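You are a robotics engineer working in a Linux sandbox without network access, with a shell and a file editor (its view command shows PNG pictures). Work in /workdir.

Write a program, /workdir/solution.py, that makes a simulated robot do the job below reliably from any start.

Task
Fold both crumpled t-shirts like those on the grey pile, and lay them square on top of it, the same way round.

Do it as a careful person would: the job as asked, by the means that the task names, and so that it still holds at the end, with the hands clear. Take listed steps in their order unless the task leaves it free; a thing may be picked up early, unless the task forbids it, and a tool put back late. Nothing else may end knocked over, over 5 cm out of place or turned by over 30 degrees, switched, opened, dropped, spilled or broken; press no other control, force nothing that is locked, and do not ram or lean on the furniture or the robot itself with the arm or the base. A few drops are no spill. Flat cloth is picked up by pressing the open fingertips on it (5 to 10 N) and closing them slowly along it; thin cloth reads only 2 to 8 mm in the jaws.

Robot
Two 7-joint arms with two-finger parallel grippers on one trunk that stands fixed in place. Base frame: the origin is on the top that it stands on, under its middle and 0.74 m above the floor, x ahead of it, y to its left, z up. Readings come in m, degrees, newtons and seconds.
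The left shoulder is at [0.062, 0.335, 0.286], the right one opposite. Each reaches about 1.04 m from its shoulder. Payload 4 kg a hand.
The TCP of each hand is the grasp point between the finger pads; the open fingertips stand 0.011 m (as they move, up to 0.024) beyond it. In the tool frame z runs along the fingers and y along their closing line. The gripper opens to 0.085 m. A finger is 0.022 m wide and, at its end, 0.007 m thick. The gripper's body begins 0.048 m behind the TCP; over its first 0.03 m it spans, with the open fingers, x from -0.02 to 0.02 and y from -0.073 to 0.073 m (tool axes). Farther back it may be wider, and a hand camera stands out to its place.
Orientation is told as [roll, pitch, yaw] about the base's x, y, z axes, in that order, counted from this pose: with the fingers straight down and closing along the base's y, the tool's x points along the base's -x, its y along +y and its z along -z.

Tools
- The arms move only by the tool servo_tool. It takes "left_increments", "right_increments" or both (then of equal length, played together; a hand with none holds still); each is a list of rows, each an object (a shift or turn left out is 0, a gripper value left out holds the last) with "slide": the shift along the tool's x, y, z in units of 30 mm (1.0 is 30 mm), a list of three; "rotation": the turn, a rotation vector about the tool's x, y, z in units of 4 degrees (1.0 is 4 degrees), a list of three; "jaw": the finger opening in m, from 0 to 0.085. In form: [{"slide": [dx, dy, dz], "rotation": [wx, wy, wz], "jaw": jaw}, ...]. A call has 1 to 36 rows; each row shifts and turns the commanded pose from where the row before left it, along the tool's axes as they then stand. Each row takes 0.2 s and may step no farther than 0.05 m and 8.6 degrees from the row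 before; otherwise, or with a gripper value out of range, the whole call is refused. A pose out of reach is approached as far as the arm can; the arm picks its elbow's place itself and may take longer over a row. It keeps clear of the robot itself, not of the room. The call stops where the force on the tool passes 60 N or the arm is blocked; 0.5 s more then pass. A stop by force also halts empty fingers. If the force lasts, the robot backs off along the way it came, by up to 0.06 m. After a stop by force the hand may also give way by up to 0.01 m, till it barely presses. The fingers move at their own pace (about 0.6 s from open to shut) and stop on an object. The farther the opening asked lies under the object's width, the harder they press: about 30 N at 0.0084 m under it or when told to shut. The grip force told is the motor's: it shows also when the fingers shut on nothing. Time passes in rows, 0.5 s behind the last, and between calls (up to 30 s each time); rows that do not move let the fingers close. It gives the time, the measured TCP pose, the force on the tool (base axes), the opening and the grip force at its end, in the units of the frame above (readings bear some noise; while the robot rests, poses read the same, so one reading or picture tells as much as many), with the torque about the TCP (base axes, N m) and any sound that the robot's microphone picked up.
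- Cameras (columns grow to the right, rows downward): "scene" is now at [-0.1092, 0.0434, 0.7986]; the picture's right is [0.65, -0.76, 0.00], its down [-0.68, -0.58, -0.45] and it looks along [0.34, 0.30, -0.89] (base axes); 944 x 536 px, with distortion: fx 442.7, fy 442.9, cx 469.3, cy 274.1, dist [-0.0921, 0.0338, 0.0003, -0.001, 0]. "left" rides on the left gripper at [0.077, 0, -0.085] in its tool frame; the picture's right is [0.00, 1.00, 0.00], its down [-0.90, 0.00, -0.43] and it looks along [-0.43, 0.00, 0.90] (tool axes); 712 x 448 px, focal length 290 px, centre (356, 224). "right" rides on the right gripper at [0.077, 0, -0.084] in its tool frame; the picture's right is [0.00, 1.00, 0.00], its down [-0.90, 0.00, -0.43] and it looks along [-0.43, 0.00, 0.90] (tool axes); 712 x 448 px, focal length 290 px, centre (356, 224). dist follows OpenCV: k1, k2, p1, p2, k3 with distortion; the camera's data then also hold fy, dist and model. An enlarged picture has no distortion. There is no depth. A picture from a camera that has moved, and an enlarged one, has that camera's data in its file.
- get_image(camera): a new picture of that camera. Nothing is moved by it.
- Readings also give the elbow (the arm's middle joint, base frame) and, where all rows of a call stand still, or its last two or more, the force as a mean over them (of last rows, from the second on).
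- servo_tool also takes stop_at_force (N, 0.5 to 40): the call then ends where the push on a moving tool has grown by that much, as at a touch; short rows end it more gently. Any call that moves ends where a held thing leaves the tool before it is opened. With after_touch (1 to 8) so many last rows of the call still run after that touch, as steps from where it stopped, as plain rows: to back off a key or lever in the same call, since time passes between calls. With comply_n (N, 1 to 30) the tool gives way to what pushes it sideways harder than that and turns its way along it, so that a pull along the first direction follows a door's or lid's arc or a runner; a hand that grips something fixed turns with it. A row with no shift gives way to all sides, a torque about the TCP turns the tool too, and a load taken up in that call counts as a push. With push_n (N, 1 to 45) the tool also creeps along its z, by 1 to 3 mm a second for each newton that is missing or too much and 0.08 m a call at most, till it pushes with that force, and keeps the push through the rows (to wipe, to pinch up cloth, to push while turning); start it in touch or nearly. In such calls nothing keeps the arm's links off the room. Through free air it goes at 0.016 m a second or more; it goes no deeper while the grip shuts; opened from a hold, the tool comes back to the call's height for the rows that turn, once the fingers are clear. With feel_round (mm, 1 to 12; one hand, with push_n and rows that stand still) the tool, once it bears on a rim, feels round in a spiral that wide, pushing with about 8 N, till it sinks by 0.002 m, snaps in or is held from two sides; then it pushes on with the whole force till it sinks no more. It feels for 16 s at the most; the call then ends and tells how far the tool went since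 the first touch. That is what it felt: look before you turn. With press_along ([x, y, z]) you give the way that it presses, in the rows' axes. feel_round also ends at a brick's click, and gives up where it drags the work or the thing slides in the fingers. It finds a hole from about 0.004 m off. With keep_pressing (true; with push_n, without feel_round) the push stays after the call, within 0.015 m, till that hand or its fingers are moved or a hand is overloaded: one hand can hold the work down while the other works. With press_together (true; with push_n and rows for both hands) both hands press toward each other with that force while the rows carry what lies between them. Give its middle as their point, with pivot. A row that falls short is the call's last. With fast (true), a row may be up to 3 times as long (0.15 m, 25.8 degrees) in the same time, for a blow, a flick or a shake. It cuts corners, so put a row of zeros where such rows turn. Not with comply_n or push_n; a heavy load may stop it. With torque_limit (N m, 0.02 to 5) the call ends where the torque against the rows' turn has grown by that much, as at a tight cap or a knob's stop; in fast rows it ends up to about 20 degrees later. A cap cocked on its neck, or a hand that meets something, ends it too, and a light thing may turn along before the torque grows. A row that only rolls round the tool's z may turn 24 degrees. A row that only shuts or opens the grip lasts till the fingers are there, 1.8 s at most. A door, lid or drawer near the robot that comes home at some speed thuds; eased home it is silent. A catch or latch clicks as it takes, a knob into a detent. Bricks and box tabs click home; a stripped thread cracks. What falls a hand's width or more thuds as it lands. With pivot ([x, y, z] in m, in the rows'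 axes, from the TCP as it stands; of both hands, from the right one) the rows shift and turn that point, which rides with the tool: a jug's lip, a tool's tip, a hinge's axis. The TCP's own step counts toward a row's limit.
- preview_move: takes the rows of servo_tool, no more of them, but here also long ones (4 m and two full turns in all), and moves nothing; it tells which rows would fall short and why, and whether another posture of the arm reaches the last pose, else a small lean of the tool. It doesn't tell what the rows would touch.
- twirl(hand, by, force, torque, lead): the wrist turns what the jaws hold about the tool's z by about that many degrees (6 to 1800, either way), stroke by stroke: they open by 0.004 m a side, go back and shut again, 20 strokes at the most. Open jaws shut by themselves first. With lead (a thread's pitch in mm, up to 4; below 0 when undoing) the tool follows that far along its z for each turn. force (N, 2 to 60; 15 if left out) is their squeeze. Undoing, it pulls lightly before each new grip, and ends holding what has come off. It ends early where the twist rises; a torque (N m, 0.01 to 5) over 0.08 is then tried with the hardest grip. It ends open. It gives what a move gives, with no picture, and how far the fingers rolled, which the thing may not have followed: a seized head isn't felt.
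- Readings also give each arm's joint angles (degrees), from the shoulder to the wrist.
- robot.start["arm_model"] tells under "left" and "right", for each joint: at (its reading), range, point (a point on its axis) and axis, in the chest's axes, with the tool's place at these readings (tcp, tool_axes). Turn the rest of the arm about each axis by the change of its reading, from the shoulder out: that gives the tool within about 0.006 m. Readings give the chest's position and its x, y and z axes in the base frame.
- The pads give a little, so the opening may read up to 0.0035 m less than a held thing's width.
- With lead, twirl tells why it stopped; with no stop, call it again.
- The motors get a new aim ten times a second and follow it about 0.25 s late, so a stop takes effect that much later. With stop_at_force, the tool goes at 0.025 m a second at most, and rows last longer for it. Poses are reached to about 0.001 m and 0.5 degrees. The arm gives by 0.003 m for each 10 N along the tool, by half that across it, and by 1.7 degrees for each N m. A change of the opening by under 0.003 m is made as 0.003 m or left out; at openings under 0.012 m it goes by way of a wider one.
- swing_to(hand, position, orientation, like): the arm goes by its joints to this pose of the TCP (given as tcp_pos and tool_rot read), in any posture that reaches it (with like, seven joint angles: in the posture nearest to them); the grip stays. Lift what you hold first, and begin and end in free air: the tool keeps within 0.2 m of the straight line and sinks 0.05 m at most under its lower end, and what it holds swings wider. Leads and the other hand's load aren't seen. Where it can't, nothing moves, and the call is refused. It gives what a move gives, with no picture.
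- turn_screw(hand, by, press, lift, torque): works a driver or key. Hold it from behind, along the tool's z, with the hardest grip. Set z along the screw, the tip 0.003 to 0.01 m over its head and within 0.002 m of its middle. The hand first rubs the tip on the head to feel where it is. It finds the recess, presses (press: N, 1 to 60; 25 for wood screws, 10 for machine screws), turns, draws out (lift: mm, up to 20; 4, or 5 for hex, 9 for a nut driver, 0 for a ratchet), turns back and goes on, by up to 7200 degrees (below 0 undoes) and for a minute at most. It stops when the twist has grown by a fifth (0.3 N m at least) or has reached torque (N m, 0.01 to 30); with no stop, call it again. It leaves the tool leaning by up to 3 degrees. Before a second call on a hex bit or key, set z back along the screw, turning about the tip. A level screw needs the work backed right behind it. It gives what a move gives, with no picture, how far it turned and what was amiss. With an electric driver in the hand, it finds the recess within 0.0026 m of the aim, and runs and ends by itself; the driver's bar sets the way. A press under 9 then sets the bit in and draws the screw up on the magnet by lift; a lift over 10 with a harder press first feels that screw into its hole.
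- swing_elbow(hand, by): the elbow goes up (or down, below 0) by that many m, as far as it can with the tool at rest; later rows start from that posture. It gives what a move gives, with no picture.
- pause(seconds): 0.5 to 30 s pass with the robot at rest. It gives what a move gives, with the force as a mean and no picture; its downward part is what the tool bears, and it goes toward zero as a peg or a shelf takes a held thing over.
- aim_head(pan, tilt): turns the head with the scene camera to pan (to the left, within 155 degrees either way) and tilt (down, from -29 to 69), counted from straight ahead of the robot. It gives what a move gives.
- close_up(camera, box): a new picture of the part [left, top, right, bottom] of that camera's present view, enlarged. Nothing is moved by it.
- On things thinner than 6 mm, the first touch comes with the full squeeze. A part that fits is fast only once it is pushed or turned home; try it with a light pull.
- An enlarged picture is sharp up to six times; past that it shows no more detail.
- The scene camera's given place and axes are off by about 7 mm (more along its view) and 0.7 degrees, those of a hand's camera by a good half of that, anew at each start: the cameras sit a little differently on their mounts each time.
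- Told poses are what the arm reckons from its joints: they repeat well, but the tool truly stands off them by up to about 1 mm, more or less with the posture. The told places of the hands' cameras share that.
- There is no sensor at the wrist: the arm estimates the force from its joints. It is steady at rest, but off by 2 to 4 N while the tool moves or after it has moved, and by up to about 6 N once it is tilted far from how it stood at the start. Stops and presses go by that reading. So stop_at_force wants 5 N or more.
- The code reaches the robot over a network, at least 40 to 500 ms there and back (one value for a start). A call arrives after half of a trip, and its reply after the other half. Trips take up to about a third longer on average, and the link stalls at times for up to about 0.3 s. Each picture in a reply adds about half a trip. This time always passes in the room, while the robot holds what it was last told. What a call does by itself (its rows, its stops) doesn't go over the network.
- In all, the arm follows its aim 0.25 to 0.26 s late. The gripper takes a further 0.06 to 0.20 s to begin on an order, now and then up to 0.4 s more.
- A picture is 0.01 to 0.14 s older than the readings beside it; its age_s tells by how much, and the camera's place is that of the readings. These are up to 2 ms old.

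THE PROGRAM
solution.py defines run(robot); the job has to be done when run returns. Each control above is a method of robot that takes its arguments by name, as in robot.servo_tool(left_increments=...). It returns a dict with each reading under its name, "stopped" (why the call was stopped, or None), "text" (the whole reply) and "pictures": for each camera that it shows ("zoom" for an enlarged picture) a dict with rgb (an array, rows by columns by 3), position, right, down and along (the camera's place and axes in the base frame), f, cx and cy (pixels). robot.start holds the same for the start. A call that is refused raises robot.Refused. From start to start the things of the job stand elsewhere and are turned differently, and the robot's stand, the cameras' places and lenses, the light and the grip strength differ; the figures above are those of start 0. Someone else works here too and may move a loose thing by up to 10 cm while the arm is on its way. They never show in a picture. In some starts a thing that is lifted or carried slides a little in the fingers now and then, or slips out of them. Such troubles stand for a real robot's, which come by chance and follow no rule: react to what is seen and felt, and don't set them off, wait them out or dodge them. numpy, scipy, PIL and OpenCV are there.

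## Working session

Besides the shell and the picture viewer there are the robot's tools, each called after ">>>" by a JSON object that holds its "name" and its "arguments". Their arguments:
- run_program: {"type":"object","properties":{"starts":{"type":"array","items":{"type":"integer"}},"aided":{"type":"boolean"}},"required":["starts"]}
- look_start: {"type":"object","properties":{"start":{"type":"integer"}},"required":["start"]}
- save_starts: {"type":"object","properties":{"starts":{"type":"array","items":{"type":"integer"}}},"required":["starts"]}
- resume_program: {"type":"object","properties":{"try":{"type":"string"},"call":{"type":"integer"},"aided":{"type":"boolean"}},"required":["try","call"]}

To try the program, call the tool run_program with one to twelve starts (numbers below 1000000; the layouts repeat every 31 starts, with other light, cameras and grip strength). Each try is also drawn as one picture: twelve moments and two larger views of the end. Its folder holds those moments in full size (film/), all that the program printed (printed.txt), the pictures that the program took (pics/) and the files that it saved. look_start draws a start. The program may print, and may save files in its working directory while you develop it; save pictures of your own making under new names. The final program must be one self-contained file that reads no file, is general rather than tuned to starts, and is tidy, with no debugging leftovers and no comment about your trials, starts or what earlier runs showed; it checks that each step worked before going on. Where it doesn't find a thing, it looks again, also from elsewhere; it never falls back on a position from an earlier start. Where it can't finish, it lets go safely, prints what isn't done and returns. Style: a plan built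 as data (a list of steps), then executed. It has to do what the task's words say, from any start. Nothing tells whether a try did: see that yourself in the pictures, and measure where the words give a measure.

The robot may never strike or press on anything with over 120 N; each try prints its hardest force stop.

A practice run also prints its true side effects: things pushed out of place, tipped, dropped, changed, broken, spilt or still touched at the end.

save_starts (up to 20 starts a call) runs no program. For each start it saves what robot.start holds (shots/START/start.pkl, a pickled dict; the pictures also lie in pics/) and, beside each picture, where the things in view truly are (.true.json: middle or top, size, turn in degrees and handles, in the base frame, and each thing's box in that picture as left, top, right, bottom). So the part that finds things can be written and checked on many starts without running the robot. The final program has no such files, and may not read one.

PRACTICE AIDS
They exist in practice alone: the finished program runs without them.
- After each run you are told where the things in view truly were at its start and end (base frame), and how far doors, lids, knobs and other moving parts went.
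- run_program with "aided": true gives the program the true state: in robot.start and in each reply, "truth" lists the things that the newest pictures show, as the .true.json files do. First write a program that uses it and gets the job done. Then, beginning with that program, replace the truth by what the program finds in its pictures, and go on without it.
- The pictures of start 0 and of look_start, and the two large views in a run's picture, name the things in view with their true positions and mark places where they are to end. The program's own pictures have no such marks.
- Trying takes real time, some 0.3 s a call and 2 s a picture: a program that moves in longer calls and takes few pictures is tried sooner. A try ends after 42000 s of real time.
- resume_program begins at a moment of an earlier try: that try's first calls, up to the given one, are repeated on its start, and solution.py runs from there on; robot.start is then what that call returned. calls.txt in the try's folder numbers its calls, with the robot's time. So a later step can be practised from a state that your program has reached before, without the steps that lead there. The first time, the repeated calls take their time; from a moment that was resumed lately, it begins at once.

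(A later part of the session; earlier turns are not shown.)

```bash
cd /workdir && cat src/30_moves.py src/35_eyes.py src/40_places.py
```

```text
# ------------------------------------------------------------------ paths for the hands

PRESSED, HOVER, HAUL_HEIGHT, TRAIL_LENGTH = -0.0015, 0.16, 0.6, 0.5
HUB = np.array([0.38, 0.0])
HEM_BITE, HEM_INSET, HEM_SPLAY, HEM_OPENING = 0.022, 0.022, 45, 0.04
TUCK_PULL = 0.0


def with_hover(keys):
    """Adds the places in free air from which a path begins and at which it ends."""
    first, last = (key.moved(HOVER * UP, level=0, firm=0, speed=0.2) for key in (keys[0], keys[-1]))
    return [first] + keys + [last]


def pair_ways(grips, closings, stages):
    """Ways for two hands to take cloth at two points and carry it through stages.

    A stage is (middle of the grips, how far they have turned or None for a turn at ease, height, speed).
    """
    middle, half, line = np.mean(grips, 0), norm(grips[1] - grips[0]) / 2, bearing(grips[1] - grips[0])
    for hands, at_ease in ((("right", "left"), 90), (("left", "right"), -90)):
        between = (wrap(line - at_ease) + wrap(line + stages[-1][1] - at_ease)) / 4
        poses = [np.array([*place, at_ease + (between if turn is None else wrap(line + turn - at_ease)), z, speed])
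                 for place, turn, z, speed in [(middle, 0, PRESSED, 0.2)] + stages]
        if max(abs(pose[2] - at_ease) for pose in poses) > 125:
            continue
        dense = poses[:1]
        for start, end in zip(poses, poses[1:]):
            count = int(abs(end[2] - start[2]) // 30) + 1
            dense += [np.r_[pose[:4], end[4]] for pose in np.linspace(start, end, count + 1)[1:]]
        yield {hand: with_hover([Key(at(pose[:2] + side * half * heading(pose[2]), pose[3]),
                                     closing + pose[2] - dense[0][2], 1.0 if i == 0 else 0.3 * (pose[3] < 0.02), pose[4])
                                 for i, pose in enumerate(dense)]) for hand, side, closing in zip(hands, (-1, 1), closings)}


def lay_ways(held, grips, goal, length, splay=0, turn_over=False, run=None):
    """Lifts cloth of that length by its edge (frame 'held') till it hangs free, and trails it out into 'goal'.

    The closing lines point inward by the splay. With a run, only so much of the length is trailed out.
    """
    bite, aside = held.local(np.mean(grips, 0)) * (1, -1 if turn_over else 1)
    turn, spare = goal.collar - held.collar + 180 * turn_over, length - (run or length)
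    stages = [(goal.place((max(along - spare, bite), aside)), turn, z, speed) for along, z, speed in (
        (length + 0.02, length + 0.06, 0.22), (length + 0.02, length + 0.02, 0.1),
        (length - 0.05, length - 0.04, 0.15), (0.12, 0.11, 0.22), (0.04, 0.03, 0.15), (bite, 0.008, 0.1))]
    stages[:0] = [(0.6 * np.mean(grips, 0) + 0.4 * HUB, 0, 0.22, 0.25), (HUB, None, length + 0.06, 0.25)]
    return pair_ways(grips, held.collar - splay * np.sign(held.local(grips)[:, 1]), stages)


def hem_ways(held, half, goal, turn_over=False):
    """Hangs a shirt by the corners of its hem and lays it flat."""
    grips = held.place([(HEM_BITE, side * (half - HEM_INSET)) for side in (-1, 1)])
    return lay_ways(held, grips, goal, LENGTH, HEM_SPLAY, turn_over)


def tuck_ways(grips, outward, height):
    """Lifts a shirt along a fold line till its side hangs, and lays it back over that side."""
    stages = [(np.mean(grips, 0) - outward * inward, 0, z, speed) for inward, z, speed in (
        (0.35 * height, 0.7 * height, 0.15), (height, height + 0.015, 0.15), (0.93 * height, 0.78 * height, 0.12),
        (0.53 * height, 0.32 * height, 0.12), (0.03, 0.025, 0.1), (0.004 - TUCK_PULL, 0.013, 0.06))]
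    return pair_ways(grips, [bearing(outward)] * 2, stages)


def stack_ways(body, grips, pile, top):
    """Lifts a tucked shirt across its middle and lays it, doubled, on the pile with the hem half under."""
    drop = LENGTH - WAIST - 0.02
    stages = [(np.mean(grips, 0), 0, 0.12, 0.15), (np.mean(grips, 0), 0, top + drop + 0.06, 0.2)]
    stages += [(pile.place((along - FOLD_BEHIND_MIDDLE, 0)), pile.collar - body.collar, top + z, speed)
               for along, z, speed in ((drop + 0.02, drop + 0.06, 0.15), (drop + 0.02, drop + 0.02, 0.05),
                                       (drop - 0.02, drop - 0.035, 0.12), (0.06, 0.045, 0.12), (0, 0.02, 0.06))]
    return pair_ways(grips, [body.collar] * 2, stages)


def haul_route(hand, start, trail, berth):
    """Points from start to a trail's far end, as high as the arm is at ease, round the front of its stand."""
    base, end = SHOULDER[hand][:2], trail.place((TRAIL_LENGTH, 0))
    first, last = bearing(start - base), bearing(end - base)
    corners = [start, *(base + berth * heading(np.linspace(first, last, 5 if abs(last - first) > 110 else 2)[1:-1])), end]
    points = np.vstack([start] + [np.linspace(a, b, int(norm(b - a) // 0.16) + 2)[1:]
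                                  for a, b in zip(corners, corners[1:])]) - base
    radii = np.maximum(norm(points), berth)
    return np.c_[base + unit(points) * radii[:, None],
                 np.interp(radii, (0.2, 0.31, 0.55, 0.8), (0.3, HAUL_HEIGHT, HAUL_HEIGHT, 0.38))]


def trail_keys(hand, start, route, trail):
    """From a key on, lifts cloth till it hangs free, lands its low end and trails the rest out."""
    base = SHOULDER[hand][:2]
    tips = [at((start.tip + route[0]) / 2, max(0.25, start.tip[2])), *route, at(route[-1], min(0.44, route[-1, 2])),
            at(trail.place((0.1, 0)), 0.06), at(trail.origin, 0.012)]
    return [Key(tip, start.closing + 0.7 * (bearing(tip[:2] - base) - bearing(start.tip[:2] - base)),
                0.3 * (tip[2] < 0.02), 0.24) for tip in tips]


def haul_ways(hand, grip, closing, route, trail):
    start = Key(at(grip, PRESSED), closing, 1.0)
    yield {hand: with_hover([start] + trail_keys(hand, start, route, trail))}


def tow_ways(start, end, top):
    """Rests the open fingertips on the pile and slides it along."""
    for hand in HANDS:
        out = (start + end) / 2 - SHOULDER[hand][:2]
        for lean in (-42, -30, -15, 0, 15, 30):
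            keys = [Key(at(spot, top), bearing(out) - 90, speed=0.1, lean=lean * unit(out), firm=3)
                    for spot in (start, end)]
            yield {hand: with_hover(keys)}


def push_ways(start, end, inward):
    """Pushes the pile low on its side with the open fingertips, the hand leaning away from it."""
    keys = [Key(at(spot, 0.005), bearing(inward) + 90, 0.25, 0.08, -30 * inward, 0.2)
            for spot in np.linspace(start, end, 3)]
    return ({hand: with_hover([keys[0].moved(at(-0.045 * inward, 0))] + keys + [keys[-1].moved(at(-0.045 * inward, 0))])}
            for hand in HANDS)


# ------------------------------------------------------------------ looking

CAMERA_ON_HAND = np.array([0.077, 0, -0.108])
# Turns the hand so that what it pointed at lies in the middle of what the fingers leave free of the picture.
AIM_CAMERA = Rotation.from_euler("y", 10.4, degrees=True).as_matrix()


@dataclass(eq=False)
class Garment:
    """A shirt or the pile, as last seen."""
    name: str
    tint: np.ndarray
    middle: np.ndarray
    height: float
    footprint: np.ndarray = None
    let_go_at: np.ndarray = None
    moves: list = field(default_factory=list)


class Eyes:
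    """Finds the table and the garments with the head's and the hands' cameras."""

    def __init__(self, arms):
        self.arms, self.table = arms, None

    def view(self, camera):
        return View(self.arms.call("get_image", camera=camera)["pictures"][camera], camera, self.arms, self.table)

    def sweep_head(self):
        for pan in (120, -120, -50, 50, 0):
            self.arms.call("aim_head", pan=pan, tilt=69 if abs(pan) > 90 else 62)
            yield self.view("scene").chart((0, 0), 1.5, 0.005)

    def sweep_hands(self, spots):
        for spot in spots:
            if self.table.margin(spot) > 0:
                yield self.look_down(at(spot, 0), 0.6).chart(spot, 0.7, 0.005)

    def look_round(self):
        """Looks with the head, then with the hands where the arms hide the table; gives what each look shows."""
        for sweep in (self.sweep_head(), self.sweep_hands([(0.25, 0.62), (0.25, -0.62), (0.55, 0.35)]),
                      self.sweep_hands([(0.25, 0), (-0.15, 0.65), (-0.15, -0.65), (0.65, 0.65)]), self.sweep_head()):
            charts = list(sweep)
            self.table = self.table or find_table(charts)
            yield sorted((thing for chart in charts for thing in find_things(chart, self.table)),
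                         key=lambda thing: -thing[2])

    def look_down(self, target, distance):
        """A view from a hand's camera, as nearly from straight above the target as an arm can get."""
        leans = np.vstack([np.zeros((1, 2))] + [tilt * heading(np.arange(0, 360, 30)) for tilt in (8, 16, 26, 38)])
        rolls = np.arange(0, 360, 20)
        leans, rolls = np.repeat(leans, len(rolls), 0), np.tile(rolls, len(leans))
        gaze = tool_axes(rolls, leans)
        axes = gaze @ AIM_CAMERA
        tips = target - distance * gaze[..., 2] - axes @ CAMERA_ON_HAND
        options = []
        for hand in HANDS:
            near, joints, _ = strain(hand, tips, axes, Room(self.table.walls, parked_balls(other(hand))))
            costs = 3 * (near ** 2).sum(1) + (norm(leans) / 12) ** 2 + (joints[:, 6] / 120) ** 4
            options += [(costs[i], hand, i) for i in np.argsort(costs)[:3]]
        for _, hand, i in sorted(options):
            self.arms.park(other(hand))
            self.arms.set_jaws([hand], WIDE_OPEN)
            if self.arms.swing(hand, tips[i], axes[i]) or self.arms.park(hand) and self.arms.swing(hand, tips[i], axes[i]):
                return self.view(hand)
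        return self.view("scene")

    def find_in(self, chart, garment):
        cloth = np.uint8(chart.cloth(garment.tint) & (self.table.margin(chart.places) > -0.03))
        cloth = cv2.morphologyEx(cloth, cv2.MORPH_OPEN, np.ones((3, 3)))
        cloth = cv2.morphologyEx(cloth, cv2.MORPH_CLOSE, cv2.getStructuringElement(cv2.MORPH_ELLIPSE, (11, 11)))
        return next((Sighting(chart, patch, self.table) for patch in chart.patches(cloth)), None)

    def sight_from_above(self, garment, distance):
        """Looks down at a garment, and once more toward any part of it that is out of sight."""
        view = self.look_down(at(garment.middle, 0), distance)
        self.table.refine(view.chart(garment.middle, 0.5, 0.004))
        chart = view.chart(garment.middle, 0.5, 0.002, garment.height)
        sighting = self.find_in(chart, garment)
        if sighting is not None and sighting.hidden.sum() > 3:
            view = self.look_down(at((sighting.middle + 2 * sighting.outline[sighting.hidden].mean(0)) / 3, 0), distance)
            chart.fill_from(view.chart(garment.middle, 0.5, 0.002, garment.height))
            sighting = self.find_in(chart, garment)
        return sighting

    def sight(self, garment, distance=0.6):
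        """How a garment lies now; where it is no longer at its place, it is looked for all round."""
        sighting, rounds = self.sight_from_above(garment, distance), self.look_round()
        while sighting is None:
            things = next(rounds, None)
            if things is None:
                raise Setback(f"{garment.name} is nowhere to be seen")
            for _, garment.middle, _ in [thing for thing in things if same_colour(thing[0], garment.tint)][:2]:
                sighting = sighting or self.sight_from_above(garment, distance)
        garment.middle, garment.footprint = sighting.middle, filled(sighting.outline)
        return sighting

    def still_there(self, hand, garment, sighting):
        """Whether the cloth under a hovering hand lies as it was sighted."""
        below = self.arms.tip(hand)[:2]
        chart = self.view(hand).chart(below, 0.45, 0.003, garment.height, sighting.covers)
        before, now = sighting.covers(chart.places), chart.cloth(garment.tint)
        gone = ndimage.binary_erosion(before & ~now & chart.seen, iterations=5) & ~sighting.on_print(chart.places)
        come = ndimage.binary_erosion(now & ~before, iterations=8)
        return not (gone | come)[(norm(chart.places - below) < 0.1) & (self.table.margin(chart.places) > 0)].any()


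def same_colour(tint, other_tint):
    if tint is None or other_tint is None:
        return tint is other_tint
    return unit(tint) @ unit(other_tint) > 0.7


# ------------------------------------------------------------------ where things go on the table

STANDS, STAND_RADIUS = np.array([[0, 0], SHOULDER["left"][:2], SHOULDER["right"][:2]]), 0.048
BETWEEN_HANDS = np.array([0.3, 0.0])
FLAT_SHIRT = filled(PATTERN)
TUCKED_SHIRT = mirrored([(0, 0.09), (0.39, 0.09)])
TRAIL = filled(mirrored([(0, 0.02), (0.15, 0.1), (0.35, 0.1), (TRAIL_LENGTH, 0.03)]))


def grid(low, high, step):
    return np.stack(np.meshgrid(*map(np.arange, low, high, (step, step))), -1).reshape(-1, 2)


def stand_clearance(points):
    return norm(points[:, None] - STANDS).min() - STAND_RADIUS


def shortfall(clearance, wanted, least):
    """The cost of a clearance: nothing where it is as wanted, 4 at the least that will do."""
    return np.inf if clearance < least else (2 * excess(wanted - clearance) / (wanted - least)) ** 2


class Site:
    """The table with what lies on it, to tell where else there is room."""

    def __init__(self, table, things=(), reserved=()):
        """Things are (footprint, height); reserved are footprints that are to stay free."""
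        footprints = [footprint for footprint, _ in things]
        self.table, self.room = table, Room(table.walls)
        self.things = cKDTree(np.vstack(footprints)) if things else None
        self.taken = cKDTree(np.vstack([*footprints, *reserved])) if things else None
        for thing in things:
            self.room = self.room.plus(balls_round(*thing))

    def crowding(self, points, overhang=0.0):
        """The cost of laying something on those points."""
        cost = shortfall(self.table.margin(points).min(), 0.03, -overhang) + shortfall(stand_clearance(points), 0.04, 0.008)
        if self.taken and cost < np.inf:
            cost += shortfall(self.taken.query(points)[0].min(), 0.07, 0.02)
        return cost

    def hauls(self, hand, grip, trails):
        """Routes to the trails as (cost, route, trail): cloth should hang over the table and brush nothing."""
        for (cost, trail), berth in itertools.product(trails[:200], (0.21, 0.31)):
            route = haul_route(hand, grip, trail, berth)
            below = route[1:, :2]
            cost += (shortfall(self.table.margin(below).min(), 0.06, -0.1) + shortfall(norm(below).min(), 0.2, 0.08)
                     + shortfall(-norm(np.vstack([below, trail.origin]) - SHOULDER[hand][:2]).max(), -0.6, -0.9)
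                     + shortfall(-norm(grip - SHOULDER[hand][:2]), -0.65, -0.95)
                     + shortfall(route[:, 2].max(), HAUL_HEIGHT, 0.45))
            if self.things and (self.things.query(below)[0] < 0.08)[route[1:, 2] < HAUL_HEIGHT - 0.02].any():
                cost += 30
            yield cost, route, trail


def balls_round(footprint, height):
    """Balls that wrap a low thing."""
    middle = footprint.mean(0)
    rim = footprint[((footprint - middle) @ heading(np.arange(0, 360, 45)).T).argmax(0)]
    return np.c_[rim - 0.06 * unit(rim - middle), np.tile((height - 0.05, 0.05), (len(rim), 1))]


def tuck_fits(body, side, grips, site, height=0.14):
    if site.table.margin(grips).min() < 0.012:
        return []
    return feasible_fits(tuck_ways(grips, side * body.across, height), site.room)


def waist_grips(body):
    return body.place([(WAIST, -WAIST_SPREAD), (WAIST, WAIST_SPREAD)])


def ease(fits):
    """The cost of the best of some fits, more where the cloth has to lie just so for it."""
    return min((fit.cost + 40 * excess(fit.worst - 0.7) for fit in fits), default=np.inf)


def first(item):
    return item[0]


def work_poses(site, collars):
    """Poses in which both hands can lay a shirt flat and tuck its sides, as (cost, cost of laying it so, frame)."""
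    for collar in collars:
        frames = [Frame(middle - LENGTH / 2 * heading(collar), collar) for middle in grid((0.2, -0.24), (0.42, 0.25), 0.015)]
        costs = np.array([site.crowding(frame.place(FLAT_SHIRT), 0.2)
                          + shortfall(site.table.margin(frame.place(TUCKED_SHIRT)).min(), 0.06, -0.005)
                          + (norm(frame.place((LENGTH / 2, 0)) - HUB) / 0.2) ** 2 for frame in frames])
        origins = np.array([frame.origin for frame in frames])
        for _ in range(4):
            cost, body = costs.min(), frames[costs.argmin()]
            costs[norm(origins - body.origin) < 0.04] = np.inf
            for side in (-1, 1):
                grips = body.place([(0.035, side * FOLD_AT_HEM), (0.35, side * FOLD_AT_SHOULDER)])
                cost += cost < np.inf and ease(tuck_fits(body, side, grips, site)) / 2
            if cost < np.inf:
                yield cost, ease(feasible_fits(hem_ways(body, HALF_BODY, body), site.room)) / 2, body


def regrip_cost(body, table):
    """The cost of taking a flat shirt up again: least with its hem on the table, side-on between the hands."""
    return (min((wrap(body.collar - 90, 180) / 14) ** 2 + (body.origin[1] / 0.12) ** 2, 12)
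            + min(shortfall(table.margin(body.place(PATTERN[[0, -1]])).min(), 0.03, 0), 25))


def resting_poses(site):
    """Poses in which a flat shirt has room and can be taken up again, as (cost, frame)."""
    poses = []
    for collar, y in itertools.product(range(-120, 121, 15), (-0.24, -0.08, 0.08)):
        frames = [Frame(middle - LENGTH / 2 * heading(collar), collar) for middle in grid((0.2, y), (0.42, y + 0.15), 0.02)]
        poses.append(min(((site.crowding(frame.place(FLAT_SHIRT), 0.2), frame) for frame in frames),
                         key=lambda pose: pose[0] + regrip_cost(pose[1], site.table)))
    return poses


def stacking_place(table, home, shape, top):
    """Where the pile is to stand for both hands to reach it, and the poses of a flat shirt that go with that."""
    site, (front, along) = Site(table), table.normals[:2]
    farthest = min(HUB @ along + 0.55, home.origin @ along + 0.11)
    piles = [Frame(front * (table.offsets[0] - inside) + along * (farthest - nearer), home.collar)
             for inside, nearer in itertools.product((0.09, 0.06, 0.13, 0.18), np.arange(0, 0.2, 0.025))]

    def stacking(body, pile):
        return ease(feasible_fits(stack_ways(body, waist_grips(body), pile, top), site.room))

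    turning = {collar: stacking(Frame(HUB - WAIST * heading(collar), collar), Frame(HUB + 0.35 * along, home.collar))
               for collar in range(0, 360, 15)}
    poses = list(work_poses(Site(table, [(piles[0].place(shape), top)]),
                            [collar for collar in turning if turning[collar] < min(turning.values()) + 10]))
    piles = [(site.crowding(pile.place(shape), 0.07) - 4 * (pile is home), pile) for pile in [home] + piles]
    options = []
    for base, pile in piles:
        outline = cKDTree(pile.place(shape))
        beside = [(cost + shortfall(outline.query(body.place(FLAT_SHIRT))[0].min(), 0.09, 0.03), lay, body)
                  for cost, lay, body in poses]
        beside.sort(key=lambda pose: pose[0] + pose[1] + turning[pose[2].collar])
        reach = shortfall(-norm(pile.origin - STANDS[1:]).max(), -0.8, -1.0)
        if beside:
            costs = [cost + lay for cost, lay, _ in beside[:4]]
            options.append((base + reach + (costs[0] + np.minimum(costs, 20).mean()) / 2, pile, beside[:8]))
    for cost, pile, beside in sorted(options, key=first)[:6]:
        beside = [(cost + stacking(body, pile), body) for cost, lay, body in beside if cost + lay < np.inf]
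        least = min(map(first, beside), default=np.inf)
        if cost + least < np.inf:
            return pile, [(cost - least, body) for cost, body in beside if cost < np.inf]
    raise Setback("there is no room to fold a shirt within reach of both hands")


def trail_poses(site, middles, step, preference):
    """Where a shirt can be trailed out, as (cost, frame from the hand's end on), the best first."""
    poses = []
    for middle, collar in itertools.product(middles, range(0, 360, step)):
        frame = Frame(middle - TRAIL_LENGTH / 2 * heading(collar), collar)
        poses.append((site.crowding(frame.place(TRAIL), 0.03) + preference(middle, collar), frame))
    return sorted((pose for pose in poses if pose[0] < np.inf), key=lambda pose: pose[0])


def trails_between_hands(site):
    return trail_poses(site, grid((0.17, -0.24), (0.4, 0.25), 0.04), 15,
                       lambda middle, collar: (norm(middle - BETWEEN_HANDS) / 0.15) ** 2 + (wrap(collar - 90, 180) / 35) ** 2)


def trails_aside(site, start):
    middles = grid((-0.4, -0.96), (0.8, 1), 0.06)
    return trail_poses(site, middles[np.abs(middles[:, 1]) > 0.45], 45,
                       lambda middle, _: ((norm(middle - STANDS[1:]).min() - 0.42) / 0.1) ** 2 + 2 * norm(middle - start))


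def next_stop(pile, goal, shape, table, longest):
    """The next place of the pile on its way to a goal, going round the front of the robot's stands."""
    way = goal - pile.origin
    stop = pile.origin + way / np.ceil(norm(way) / longest)
    outline = pile.place(shape) - pile.origin
    least = min(0.02, stand_clearance(outline + pile.origin), stand_clearance(outline + goal)) - 0.002

    def clear(start, end):
        return all(stand_clearance(outline + spot) >= least for spot in np.linspace(start, end, 30))

    for out in np.arange(0, 0.2, 0.005):
        spot = stop + out * table.normals[0]
        if clear(pile.origin, spot) and clear(spot, goal) and table.margin(spot) > 0.045:
            return spot
    raise Setback("there is no free way for the pile")
```

```bash
cd /workdir && cat src/50_job.py; cat dev/trace.py dev/build.sh dev/ed.py
```

```text
# ------------------------------------------------------------------ the job

PILE_TOP, FOLDED_THICKNESS = 0.04, 0.025


class Spoilt(Setback):
    """The shirt no longer lies as the next fold needs it."""


class Job:
    """The steps of the job, each of which looks first and checks its result."""

    def __init__(self, robot):
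        self.arms = Arms(robot)
        self.eyes = Eyes(self.arms)
        self.shirts, self.stacked, self.in_hand = [], [], None
        self.pile = self.pile_pose = self.pile_shape = self.pile_under_print = None
        self.home = self.stacking_pose = self.work_poses = None

    # -------------------------------------------------------------- finding the things

    def survey(self):
        things = []
        for seen in self.eyes.look_round():
            things += seen
            coloured = [thing for thing in things if thing[0] is not None]
            shirts = coloured[:1] + [thing for thing in coloured if not same_colour(thing[0], coloured[0][0])][:1]
            piles = [thing for thing in things if thing[0] is None]
            if len(shirts) == 2 and piles:
                break
        else:
            raise Setback("the two shirts and the pile are not all to be seen")
        self.pile = Garment("the pile", None, piles[0][1], PILE_TOP)
        shirts.sort(key=lambda thing: norm(thing[1] - self.pile.middle))
        self.shirts = [Garment(name, tint, middle, 0.005)
                       for name, (tint, middle, _) in zip(("the first shirt", "the second shirt"), shirts)]
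        for shirt in self.shirts:
            self.eyes.sight(shirt)
        print_frame, low, high = self.eyes.sight(self.pile, 0.45).packet()
        self.pile_under_print = Frame((low + high) / 2, 0)
        length, width = (high - low) / 2 + 0.006
        self.pile_shape = filled(mirrored([(-length, width), (length, width)]))
        self.pile_pose = self.home = print_frame.carrying(self.pile_under_print)

    def choose_places(self):
        self.stacking_pose, self.work_poses = stacking_place(self.eyes.table, self.home, self.pile_shape,
                                                             PILE_TOP + FOLDED_THICKNESS)

    def find_pile(self):
        """The pile's pose, from the print of the shirt on its top."""
        print_frame, _, _ = self.eyes.sight(([self.pile] + self.stacked)[-1], 0.45).packet()
        self.pile_pose = print_frame.carrying(self.pile_under_print)
        return self.pile_pose

    @property
    def top(self):
        return PILE_TOP + FOLDED_THICKNESS * len(self.stacked)

    def site(self, but, reserved=()):
        """The table with all that lies on it, but for one garment."""
        things = [(shirt.footprint, 0.07) for shirt in self.shirts if shirt is not but and shirt not in self.stacked]
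        if but is not self.pile:
            things.append((self.pile_pose.place(self.pile_shape), self.top + 0.01))
        return Site(self.eyes.table, things, reserved)

    # -------------------------------------------------------------- handling cloth

    def carry(self, shirt, sighting, fits, opening, sweep=0.012):
        """Pinches the shirt, takes it along the first of the fits that will do, and lets it go."""
        arms = self.arms
        paths = arms.go_to_start(fits, opening)
        if not all(self.eyes.still_there(hand, shirt, sighting) for hand in paths):
            raise Setback(f"{shirt.name} has been moved")
        self.in_hand = shirt
        if not arms.pinch({hand: keys[1] for hand, keys in paths.items()}, opening):
            self.put_down({hand: [keys[1].moved(0.012 * UP), keys[0]] for hand, keys in paths.items()}, 0)
            raise Setback("the fingers did not catch the cloth")
        shirt.middle = np.mean([keys[i].tip[:2] for keys in paths.values() for i in (-2, -5)], 0)
        self.put_down({hand: keys[2:] for hand, keys in paths.items()}, sweep)

    def put_down(self, paths, sweep):
        """Takes the shirt in hand along the paths and lets go of it before their last key."""
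        shirt = self.in_hand
        self.arms.follow({hand: keys[:-1] for hand, keys in paths.items()})
        self.arms.release({hand: keys[-2] for hand, keys in paths.items()}, shirt.middle, sweep)
        self.in_hand, shirt.let_go_at = None, np.array([keys[-2].tip[:2] for keys in paths.values()])
        self.arms.follow({hand: keys[-1:] for hand, keys in paths.items()})

    def let_go(self):
        """Frees the hands wherever they are; a shirt that hangs from one is laid on the table first."""
        arms = self.arms
        holding = [hand for hand in HANDS if self.in_hand and arms.holds(hand) and arms.tip(hand)[2] > 0.06][:1]
        empty = [hand for hand in HANDS if hand not in holding]
        arms.set_jaws([hand for hand in empty if arms.opening(hand) < LET_GO], LET_GO)
        arms.follow({hand: [arms.key(hand).moved(excess(HOVER - arms.tip(hand)[2]) * UP)] for hand in HANDS})
        for hand in empty:
            arms.park(hand)
        for hand in holding:
            site, start = self.site(self.in_hand), arms.key(hand)
            hauls = sorted(site.hauls(hand, start.tip[:2], trails_between_hands(site)), key=lambda haul: haul[0])
            fits = [fit_leans({hand: with_hover([start] + trail_keys(hand, start, route, trail))[1:]}, site.room)
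                    for _, route, trail in hauls[:10]]
            self.in_hand.middle = BETWEEN_HANDS
            self.in_hand.moves.append("haul")
            self.put_down({hand: min(fits, key=lambda fit: fit.cost).paths[hand][1:]}, 0.012)
        self.in_hand = None

    def haul_fits(self, sighting, site, trails, choice=0):
        """Ways to take a shirt by a tip and trail it out along one of the trails."""
        tips = [tip for tip in sighting.tips() if site.table.margin(tip) > 0.015]
        for tip in tips[choice:] + tips[:choice] + [sighting.middle]:
            fits = easiest([(cost + twist / 45, haul_ways(hand, tip, bearing(tip - sighting.middle) + twist, route, trail))
                            for hand in HANDS for cost, route, trail in site.hauls(hand, tip, trails)
                            for twist in (0, 90)], site.room, 60)
            if fits:
                return fits
        return []

    def ends_fits(self, grips, site):
        """Ways to hang a shirt by two of its ends and lay it so that more of its corners show."""
        half, length = norm(grips[1] - grips[0]) / 2, 0.34
        held = Frame(grips.mean(0), wrap(bearing(grips[1] - grips[0]) + 90, 180))
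        options = []
        for run in (length, 0.28, 0.22):
            shape = filled(mirrored([(0, half), (0.1, half), (0.12, HALF_BODY), (run - 0.02, HALF_BODY)]))
            for end, collar in itertools.product(grid((0.08, -0.2), (0.3, 0.3), 0.025), range(-60, 61, 15)):
                goal = Frame(end, collar)
                cost = (site.crowding(goal.place(shape)) + 25 * (length - run) + (collar / 45) ** 2
                        + (norm(goal.place((0.15, 0)) - BETWEEN_HANDS) / 0.15) ** 2)
                options.append((cost, lay_ways(held, grips, goal, length, run=run)))
        return easiest(options, site.room)

    def hem_fits(self, sighting, hem, site):
        """Ways to hang a shirt by its hem and lay it flat: face up where it is known which side that is."""
        held, half = hem
        face_up = sighting.stripe() is not None
        face_down = not sighting.shows_print() and sighting.extent(held.place((0.1, 0)), held.along) > 0.26
        poses = self.work_poses + [(cost + (20 if face_up or face_down else 4), body) for cost, body in resting_poses(site)]
        options = []
        for (cost, body), turn_over in itertools.product(poses, (False, True)):
            right, wrong = (face_down, face_up) if turn_over else (face_up, face_down)
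            options.append((cost + 40 * wrong + regrip_cost(body, site.table) * (not right), hem_ways(held, half, body, turn_over)))
        return easiest(options, site.room, 60)

    # -------------------------------------------------------------- the steps for a shirt

    def set_aside(self, index):
        """Takes a shirt out of the room that the other one and the pile will need."""
        shirt = self.shirts[index]
        reserved = [min(self.work_poses, key=lambda pose: pose[0])[1].place(FLAT_SHIRT),
                    BETWEEN_HANDS + grid((-0.2, -0.25), (0.2, 0.26), 0.05)]
        reserved += [Frame(spot, self.home.collar).place(self.pile_shape)
                     for spot in np.linspace(self.home.origin, self.stacking_pose.origin, 8)]
        for _ in range(4):
            sighting, site = self.eyes.sight(shirt), self.site(shirt, reserved)
            if site.taken.query(shirt.footprint)[0].min() > 0.02:
                return
            fits = self.haul_fits(sighting, site, trails_aside(site, shirt.middle))
            self.carry(shirt, sighting, fits, 0.035)
        raise Setback(f"{shirt.name} is still in the way")

    def ready_to_fold(self, sighting, site):
        body = sighting.body()
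        return (body is not None and all(sighting.is_open(body, side) for side in (-1, 1))
                and all(tuck_fits(body, side, sighting.fold_grips(body, side), site) for side in (-1, 1))
                and feasible_fits(stack_ways(body, waist_grips(body), self.stacking_pose, self.top), Room(site.table.walls)))

    def next_spreading(self, shirt, sighting, site):
        """The move that brings a shirt nearer to lying flat: by its hem, else by two ends, else by one tip."""
        done = shirt.moves
        hem = sighting.hem(shirt.let_go_at if done[-1:] == ["hem"] else None)
        if hem and done[-5:] != ["hem"] * 5 and (fits := self.hem_fits(sighting, hem, site)):
            return "hem", fits
        pairs = sighting.end_pairs()
        for grips in [] if done[-3:] == ["ends"] * 3 else pairs[:1] if done[-1:] in ([], ["haul"]) else pairs[1:]:
            if norm(grips[1] - grips[0]) > (0.34 if done[-1:] in ([], ["haul"]) else 0.24) and (fits := self.ends_fits(grips, site)):
                return "ends", fits
        return "haul", self.haul_fits(sighting, site, trails_between_hands(site), done.count("haul") % 3)

    def spread(self, index):
        """Gets a shirt flat and face up between the hands."""
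        shirt = self.shirts[index]
        for _ in range(12):
            sighting, site = self.eyes.sight(shirt), self.site(shirt)
            if self.ready_to_fold(sighting, site):
                return
            move, fits = self.next_spreading(shirt, sighting, site)
            shirt.moves.append(move)
            self.carry(shirt, sighting, fits, *((HEM_OPENING, 0.035) if move == "hem" else (0.035,)))
        raise Setback(f"{shirt.name} does not come to lie flat")

    def tuck_sides(self, index):
        """Folds both sides with their sleeves under, first the one farther from the table's edge."""
        shirt = self.shirts[index]
        for _ in range(4):
            sighting, site = self.eyes.sight(shirt), self.site(shirt)
            body = sighting.body()
            if body is None:
                break
            sides = [side for side in (-1, 1) if not sighting.is_tucked(body, side)]
            if not sides:
                return
            side = min(sides, key=lambda side: side * body.across @ site.table.normals[0])
            fits = tuck_fits(body, side, sighting.fold_grips(body, side), site)
            if not fits or not all(sighting.is_open(body, side) for side in sides):
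                break
            self.carry(shirt, sighting, fits, 0.03)
        raise Spoilt(f"the sides of {shirt.name} are not folded under")

    def stack(self, index):
        """Doubles a tucked shirt onto the pile."""
        shirt = self.shirts[index]
        sighting = self.eyes.sight(shirt)
        body = sighting.body()
        if body is None or not all(sighting.is_tucked(body, side) for side in (-1, 1)):
            raise Spoilt(f"{shirt.name} has come unfolded")
        pile = self.find_pile()
        fits = feasible_fits(stack_ways(body, waist_grips(body), pile, self.top), Room(self.eyes.table.walls))
        if not fits:
            raise Spoilt(f"{shirt.name} cannot be carried from where it lies")
        self.carry(shirt, sighting, fits, 0.055)
        shirt.middle, shirt.height = pile.origin, self.top + 0.015
        print_frame, _, _ = self.eyes.sight(shirt, 0.45).packet()
        self.stacked.append(shirt)
        self.pile_under_print = Frame(print_frame.local(pile.origin), pile.collar - print_frame.collar)

    # -------------------------------------------------------------- the steps for the pile

    def tow_pile(self, pile, stop):
        """Slides the bare pile with the fingertips resting on its top."""
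        ahead = 0.035 * unit(stop - pile.origin)
        fits = feasible_fits(tow_ways(pile.origin + ahead, stop + ahead, PILE_TOP), self.site(self.pile).room)
        (hand, (_, start, end, above)), = self.arms.go_to_start(fits, 0.06).items()
        self.arms.follow({hand: [start.moved(0.025 * UP, speed=0.2)]})
        self.arms.touch_down(hand, 0.04)
        pressed = (self.arms.tip(hand)[2] - 0.0015 - PILE_TOP) * UP
        self.arms.follow({hand: [start.moved(pressed), end.moved(pressed), end.moved(pressed), above]})

    def push_pile(self, pile, goal, stop):
        """Pushes the pile by its lowest shirt, so that the folded ones on it are not touched."""
        way = goal.local(stop) - goal.local(pile.origin)
        axis = np.abs(way).argmax()
        way[1 - axis] = np.clip(way[1 - axis], -0.33 * abs(way[axis]), 0.33 * abs(way[axis]))
        inward = np.sign(way[axis]) * (goal.along, goal.across)[axis]
        start = pile.origin - inward * (self.pile_shape[:, axis].max() + 0.007)
        fits = feasible_fits(push_ways(start, start + goal.place(way) - goal.origin, inward), self.site(self.pile).room)
        paths = self.arms.go_to_start(fits, 0.06)
        self.arms.follow({hand: keys[1:] for hand, keys in paths.items()})

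    def slide_pile(self, goal, tolerance):
        for _ in range(8):
            pile = self.find_pile()
            if norm(pile.origin - goal.origin) < tolerance:
                return
            stop = next_stop(pile, goal.origin, self.pile_shape, self.eyes.table, 0.25)
            if self.stacked:
                self.push_pile(pile, goal, stop)
            else:
                self.tow_pile(pile, stop)
        raise Setback("the pile does not slide to its place")

    def fetch_pile(self):
        self.slide_pile(self.stacking_pose, 0.025)

    def return_pile(self):
        self.slide_pile(self.home, 0.015)

    def withdraw(self):
        if not all([self.arms.park(hand) for hand in HANDS]):
            raise Setback("the hands are not clear")


@dataclass
class Step:
    title: str
    action: callable
    arguments: tuple = ()
    restart: int = None  # the step to go back to if the shirt is spoilt


def make_plan(job):
    plan = [Step("find the shirts and the pile", job.survey),
            Step("choose where to fold", job.choose_places),
            Step("set the second shirt aside", job.set_aside, (1,))]
    for index, name in enumerate(("first", "second")):
        restart = len(plan)
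        plan += [Step(f"spread the {name} shirt", job.spread, (index,)),
                 Step(f"fold the sides of the {name} shirt under", job.tuck_sides, (index,), restart),
                 Step(f"have the pile within reach for the {name} shirt", job.fetch_pile),
                 Step(f"lay the {name} shirt on the pile", job.stack, (index,), restart)]
    return plan + [Step("put the pile back in its place", job.return_pile),
                   Step("take the hands away", job.withdraw)]


def execute(plan, job, tries=6):
    """Runs the steps in turn, trying again after a setback; gives the steps that are left undone."""
    index, setbacks = 0, [0] * len(plan)
    while index < len(plan) and setbacks[index] < tries:
        step = plan[index]
        try:
            step.action(*step.arguments)
            index += 1
        except Setback as setback:
            print(f"Setback in '{step.title}': {setback}")
            setbacks[index] += 1
            if isinstance(setback, Spoilt) and setbacks[index] < tries:
                index = step.restart
            for _ in range(tries):
                try:
                    job.let_go()
                    break
                except Setback as further:
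                    print(f"Setback in letting go: {further}")
    return plan[index:]


def run(robot):
    job = Job(robot)
    plan = make_plan(job)
    undone = execute(plan[:-2], job)
    undone += execute(plan[-2:], job) if job.home else []
    for step in undone:
        print(f"Not done: {step.title}")


# ---- development logging
import time as _time, sys as _sys, pickle as _pickle, traceback as _tb, builtins as _b
_LOG = open('log.txt', 'w'); _N = [0]; _T0 = _time.time(); _TRUTH = {}; _K = [0]; _LIMIT = [3600]
np.set_printoptions(precision=3, suppress=True, linewidth=250)
def log(*a):
    _LOG.write(' '.join(map(str, a)) + '\n'); _LOG.flush()
def print(*a):
    log('#', _N[0], *a)
    if 'Not done' in a[0] and _K[0] >= 0: _b.print(*a); _K[0] = -100
_call0 = Arms.call
def _call(self, control, **k):
    t = _time.time(); _N[0] += 1
    if t - _T0 > _LIMIT[0]: raise RuntimeError('time limit')
    try:
        o = _call0(self, control, **k)
    except self.robot.Refused as e:
        log('#  REFUSED', control, str(e)[:150], {a: np.round(b, 2) for a, b in k.items() if a in ('position', 'like')}); raise
    hs = [h for h in HANDS if h + '_increments' in k or k.get('hand') == h] if control != 'preview_move' else []
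    log(f"[{_N[0]}] {control[:7]} r{_time.time()-t:.0f}/{_time.time()-_T0:.0f} t{o.get('clock')} {o.get('stopped') or ''}",
        *[f"{h[0]}{len(k.get(h+'_increments', []))}: {self.measured(h)[0]} F{np.round(o[h+'_contact_force']).astype(int)} w{o[h+'_width']} q{np.round(o[h+'_joint angles']).astype(int)}" for h in hs])
    for a, b in o.items():
        if 'reach,' in a or 'fall short' in a or 'sound' in a: log('#    !!', a, str(b)[:200])
    if control in ('get_image', 'close_up'):
        for t_ in o.get('truth', []): _TRUTH[t_['name'][:3]] = t_
    return o
Arms.call = _call
_sight0 = Eyes.sight
def _sight(self, g, *a, **k):
    S = _sight0(self, g, *a, **k); c = S.chart; _K[0] += 1
    key = 'fol' if g.tint is None else 'red' if g.tint[0] > 0 else 'tea'; T = _TRUTH.get(key)
    rgb = np.uint8(np.clip(np.exp(c.light[..., None] + np.dstack([c.tint[..., 0], 0 * c.light, c.tint[..., 1]]) - c.tint.sum(-1, keepdims=True) / 3) * 228 - 8, 0, 255))
    _pickle.dump(dict(png=cv2.imencode('.png', np.dstack([rgb, np.uint8(c.seen)]))[1], corner=c.corner, cell=c.cell, tint=g.tint, truth=dict(_TRUTH), key=key,
                      table=(self.table.normals, self.table.offsets), by=_sys._getframe(1).f_code.co_name), open(f's{_N[0]:04d}.pkl', 'wb'))
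    log('  sight', key, S.middle, int(S.hidden.sum()), T and [T.get(x) for x in ('own_corners', 'neck', 'lies_open', 'top_z')] if key != 'fol' else T)
    return S
Eyes.sight = _sight
_go0 = Arms.go_to_start
def _go(self, fits, *a):
    f = _sys._getframe(1); f = f.f_back if f.f_code.co_name == 'carry' else f
    log('#', _N[0], 'r%.0f' % (_time.time() - _T0), f.f_locals.get('move', f.f_code.co_name), [(''.join(h[0] for h in x.paths), round(float(x.cost), 1), round(float(x.worst), 1)) for x in fits[:2]])
    return _go0(self, fits, *a)
Arms.go_to_start = _go
_run0 = run
def run(robot):
    if 'left_tcp_pos' not in robot.start: robot.start.update(robot.pause(seconds=0.5))
    try: (variant(robot) if 'variant' in globals() else _run0(robot))
    except Exception: log('#', _tb.format_exc()[-900:]); _b.print('crash')
    log('#', _N[0], 'r%.0f' % (_time.time() - _T0), 'end')
def resumed_job(robot, home, pile, shirt='tea', where=(.28, .05)):
    job = Job(robot); N = heading(home[2] - 180 + np.arange(4) * 90.); job.eyes.table = Table(N, N @ home[:2] + [.181, .2, .61, 1.39])
    job.shirts = [Garment(shirt, np.array([.58, .15] if shirt == 'red' else [-.46, .02]), np.array(where), .005)]
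    job.home = Frame(np.array(home[:2]), home[2]); job.pile_pose = job.stacking_pose = Frame(np.array(pile[:2]), pile[2])
    job.pile = Garment('pile', None, np.array(pile[:2]), PILE_TOP); job.pile_shape = filled(mirrored([(-.112, .093), (.112, .093)])); job.pile_under_print = Frame(np.array([.052, 0]), 0)
    return job
def report(job, shirt, P, top):
    shirt.middle, shirt.height = P.origin, top + .015; S = job.eyes.sight(shirt, .45); o = P.local(S.outline) * 1000; T = _TRUTH['red' if shirt.tint[0] > 0 else 'tea']
    mm = lambda k: (P.local(np.array(T[k])[:, :2]) * 1000).round().astype(int).tolist()
    _b.print('lo', o.min(0).round(), 'hi', o.max(0).round(), 'w', np.round([np.ptp(o[np.abs(o[:, 0] - a) < 4, 1]) for a in (-80, -40, 0, 40, 70)]), 'true', mm('corners'), 'own', mm('own_corners'), T['top_z'])
#!/bin/bash
# build.sh [variant]
cd /workdir; cat src/*.py dev/trace.py ${1:+dev/keytab.py dev/$1.py} > solution.py; python3 -m py_compile solution.py; rm -rf __pycache__; date
def sub(path, old, new):
    path='/workdir/src/'+[f for f in __import__('os').listdir('/workdir/src') if f.startswith(str(path))][0] if isinstance(path,int) else path
    s=open(path).read(); assert s.count(old)==1,(path,old,s.count(old)); open(path,'w').write(s.replace(old,new))
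def between(path, a, b, new):
    path='/workdir/src/'+[f for f in __import__('os').listdir('/workdir/src') if f.startswith(str(path))][0] if isinstance(path,int) else path
    s=open(path).read(); i=s.index(a); j=s.index(b,i+1) if b else len(s); open(path,'w').write(s[:i]+new+s[j:])
```

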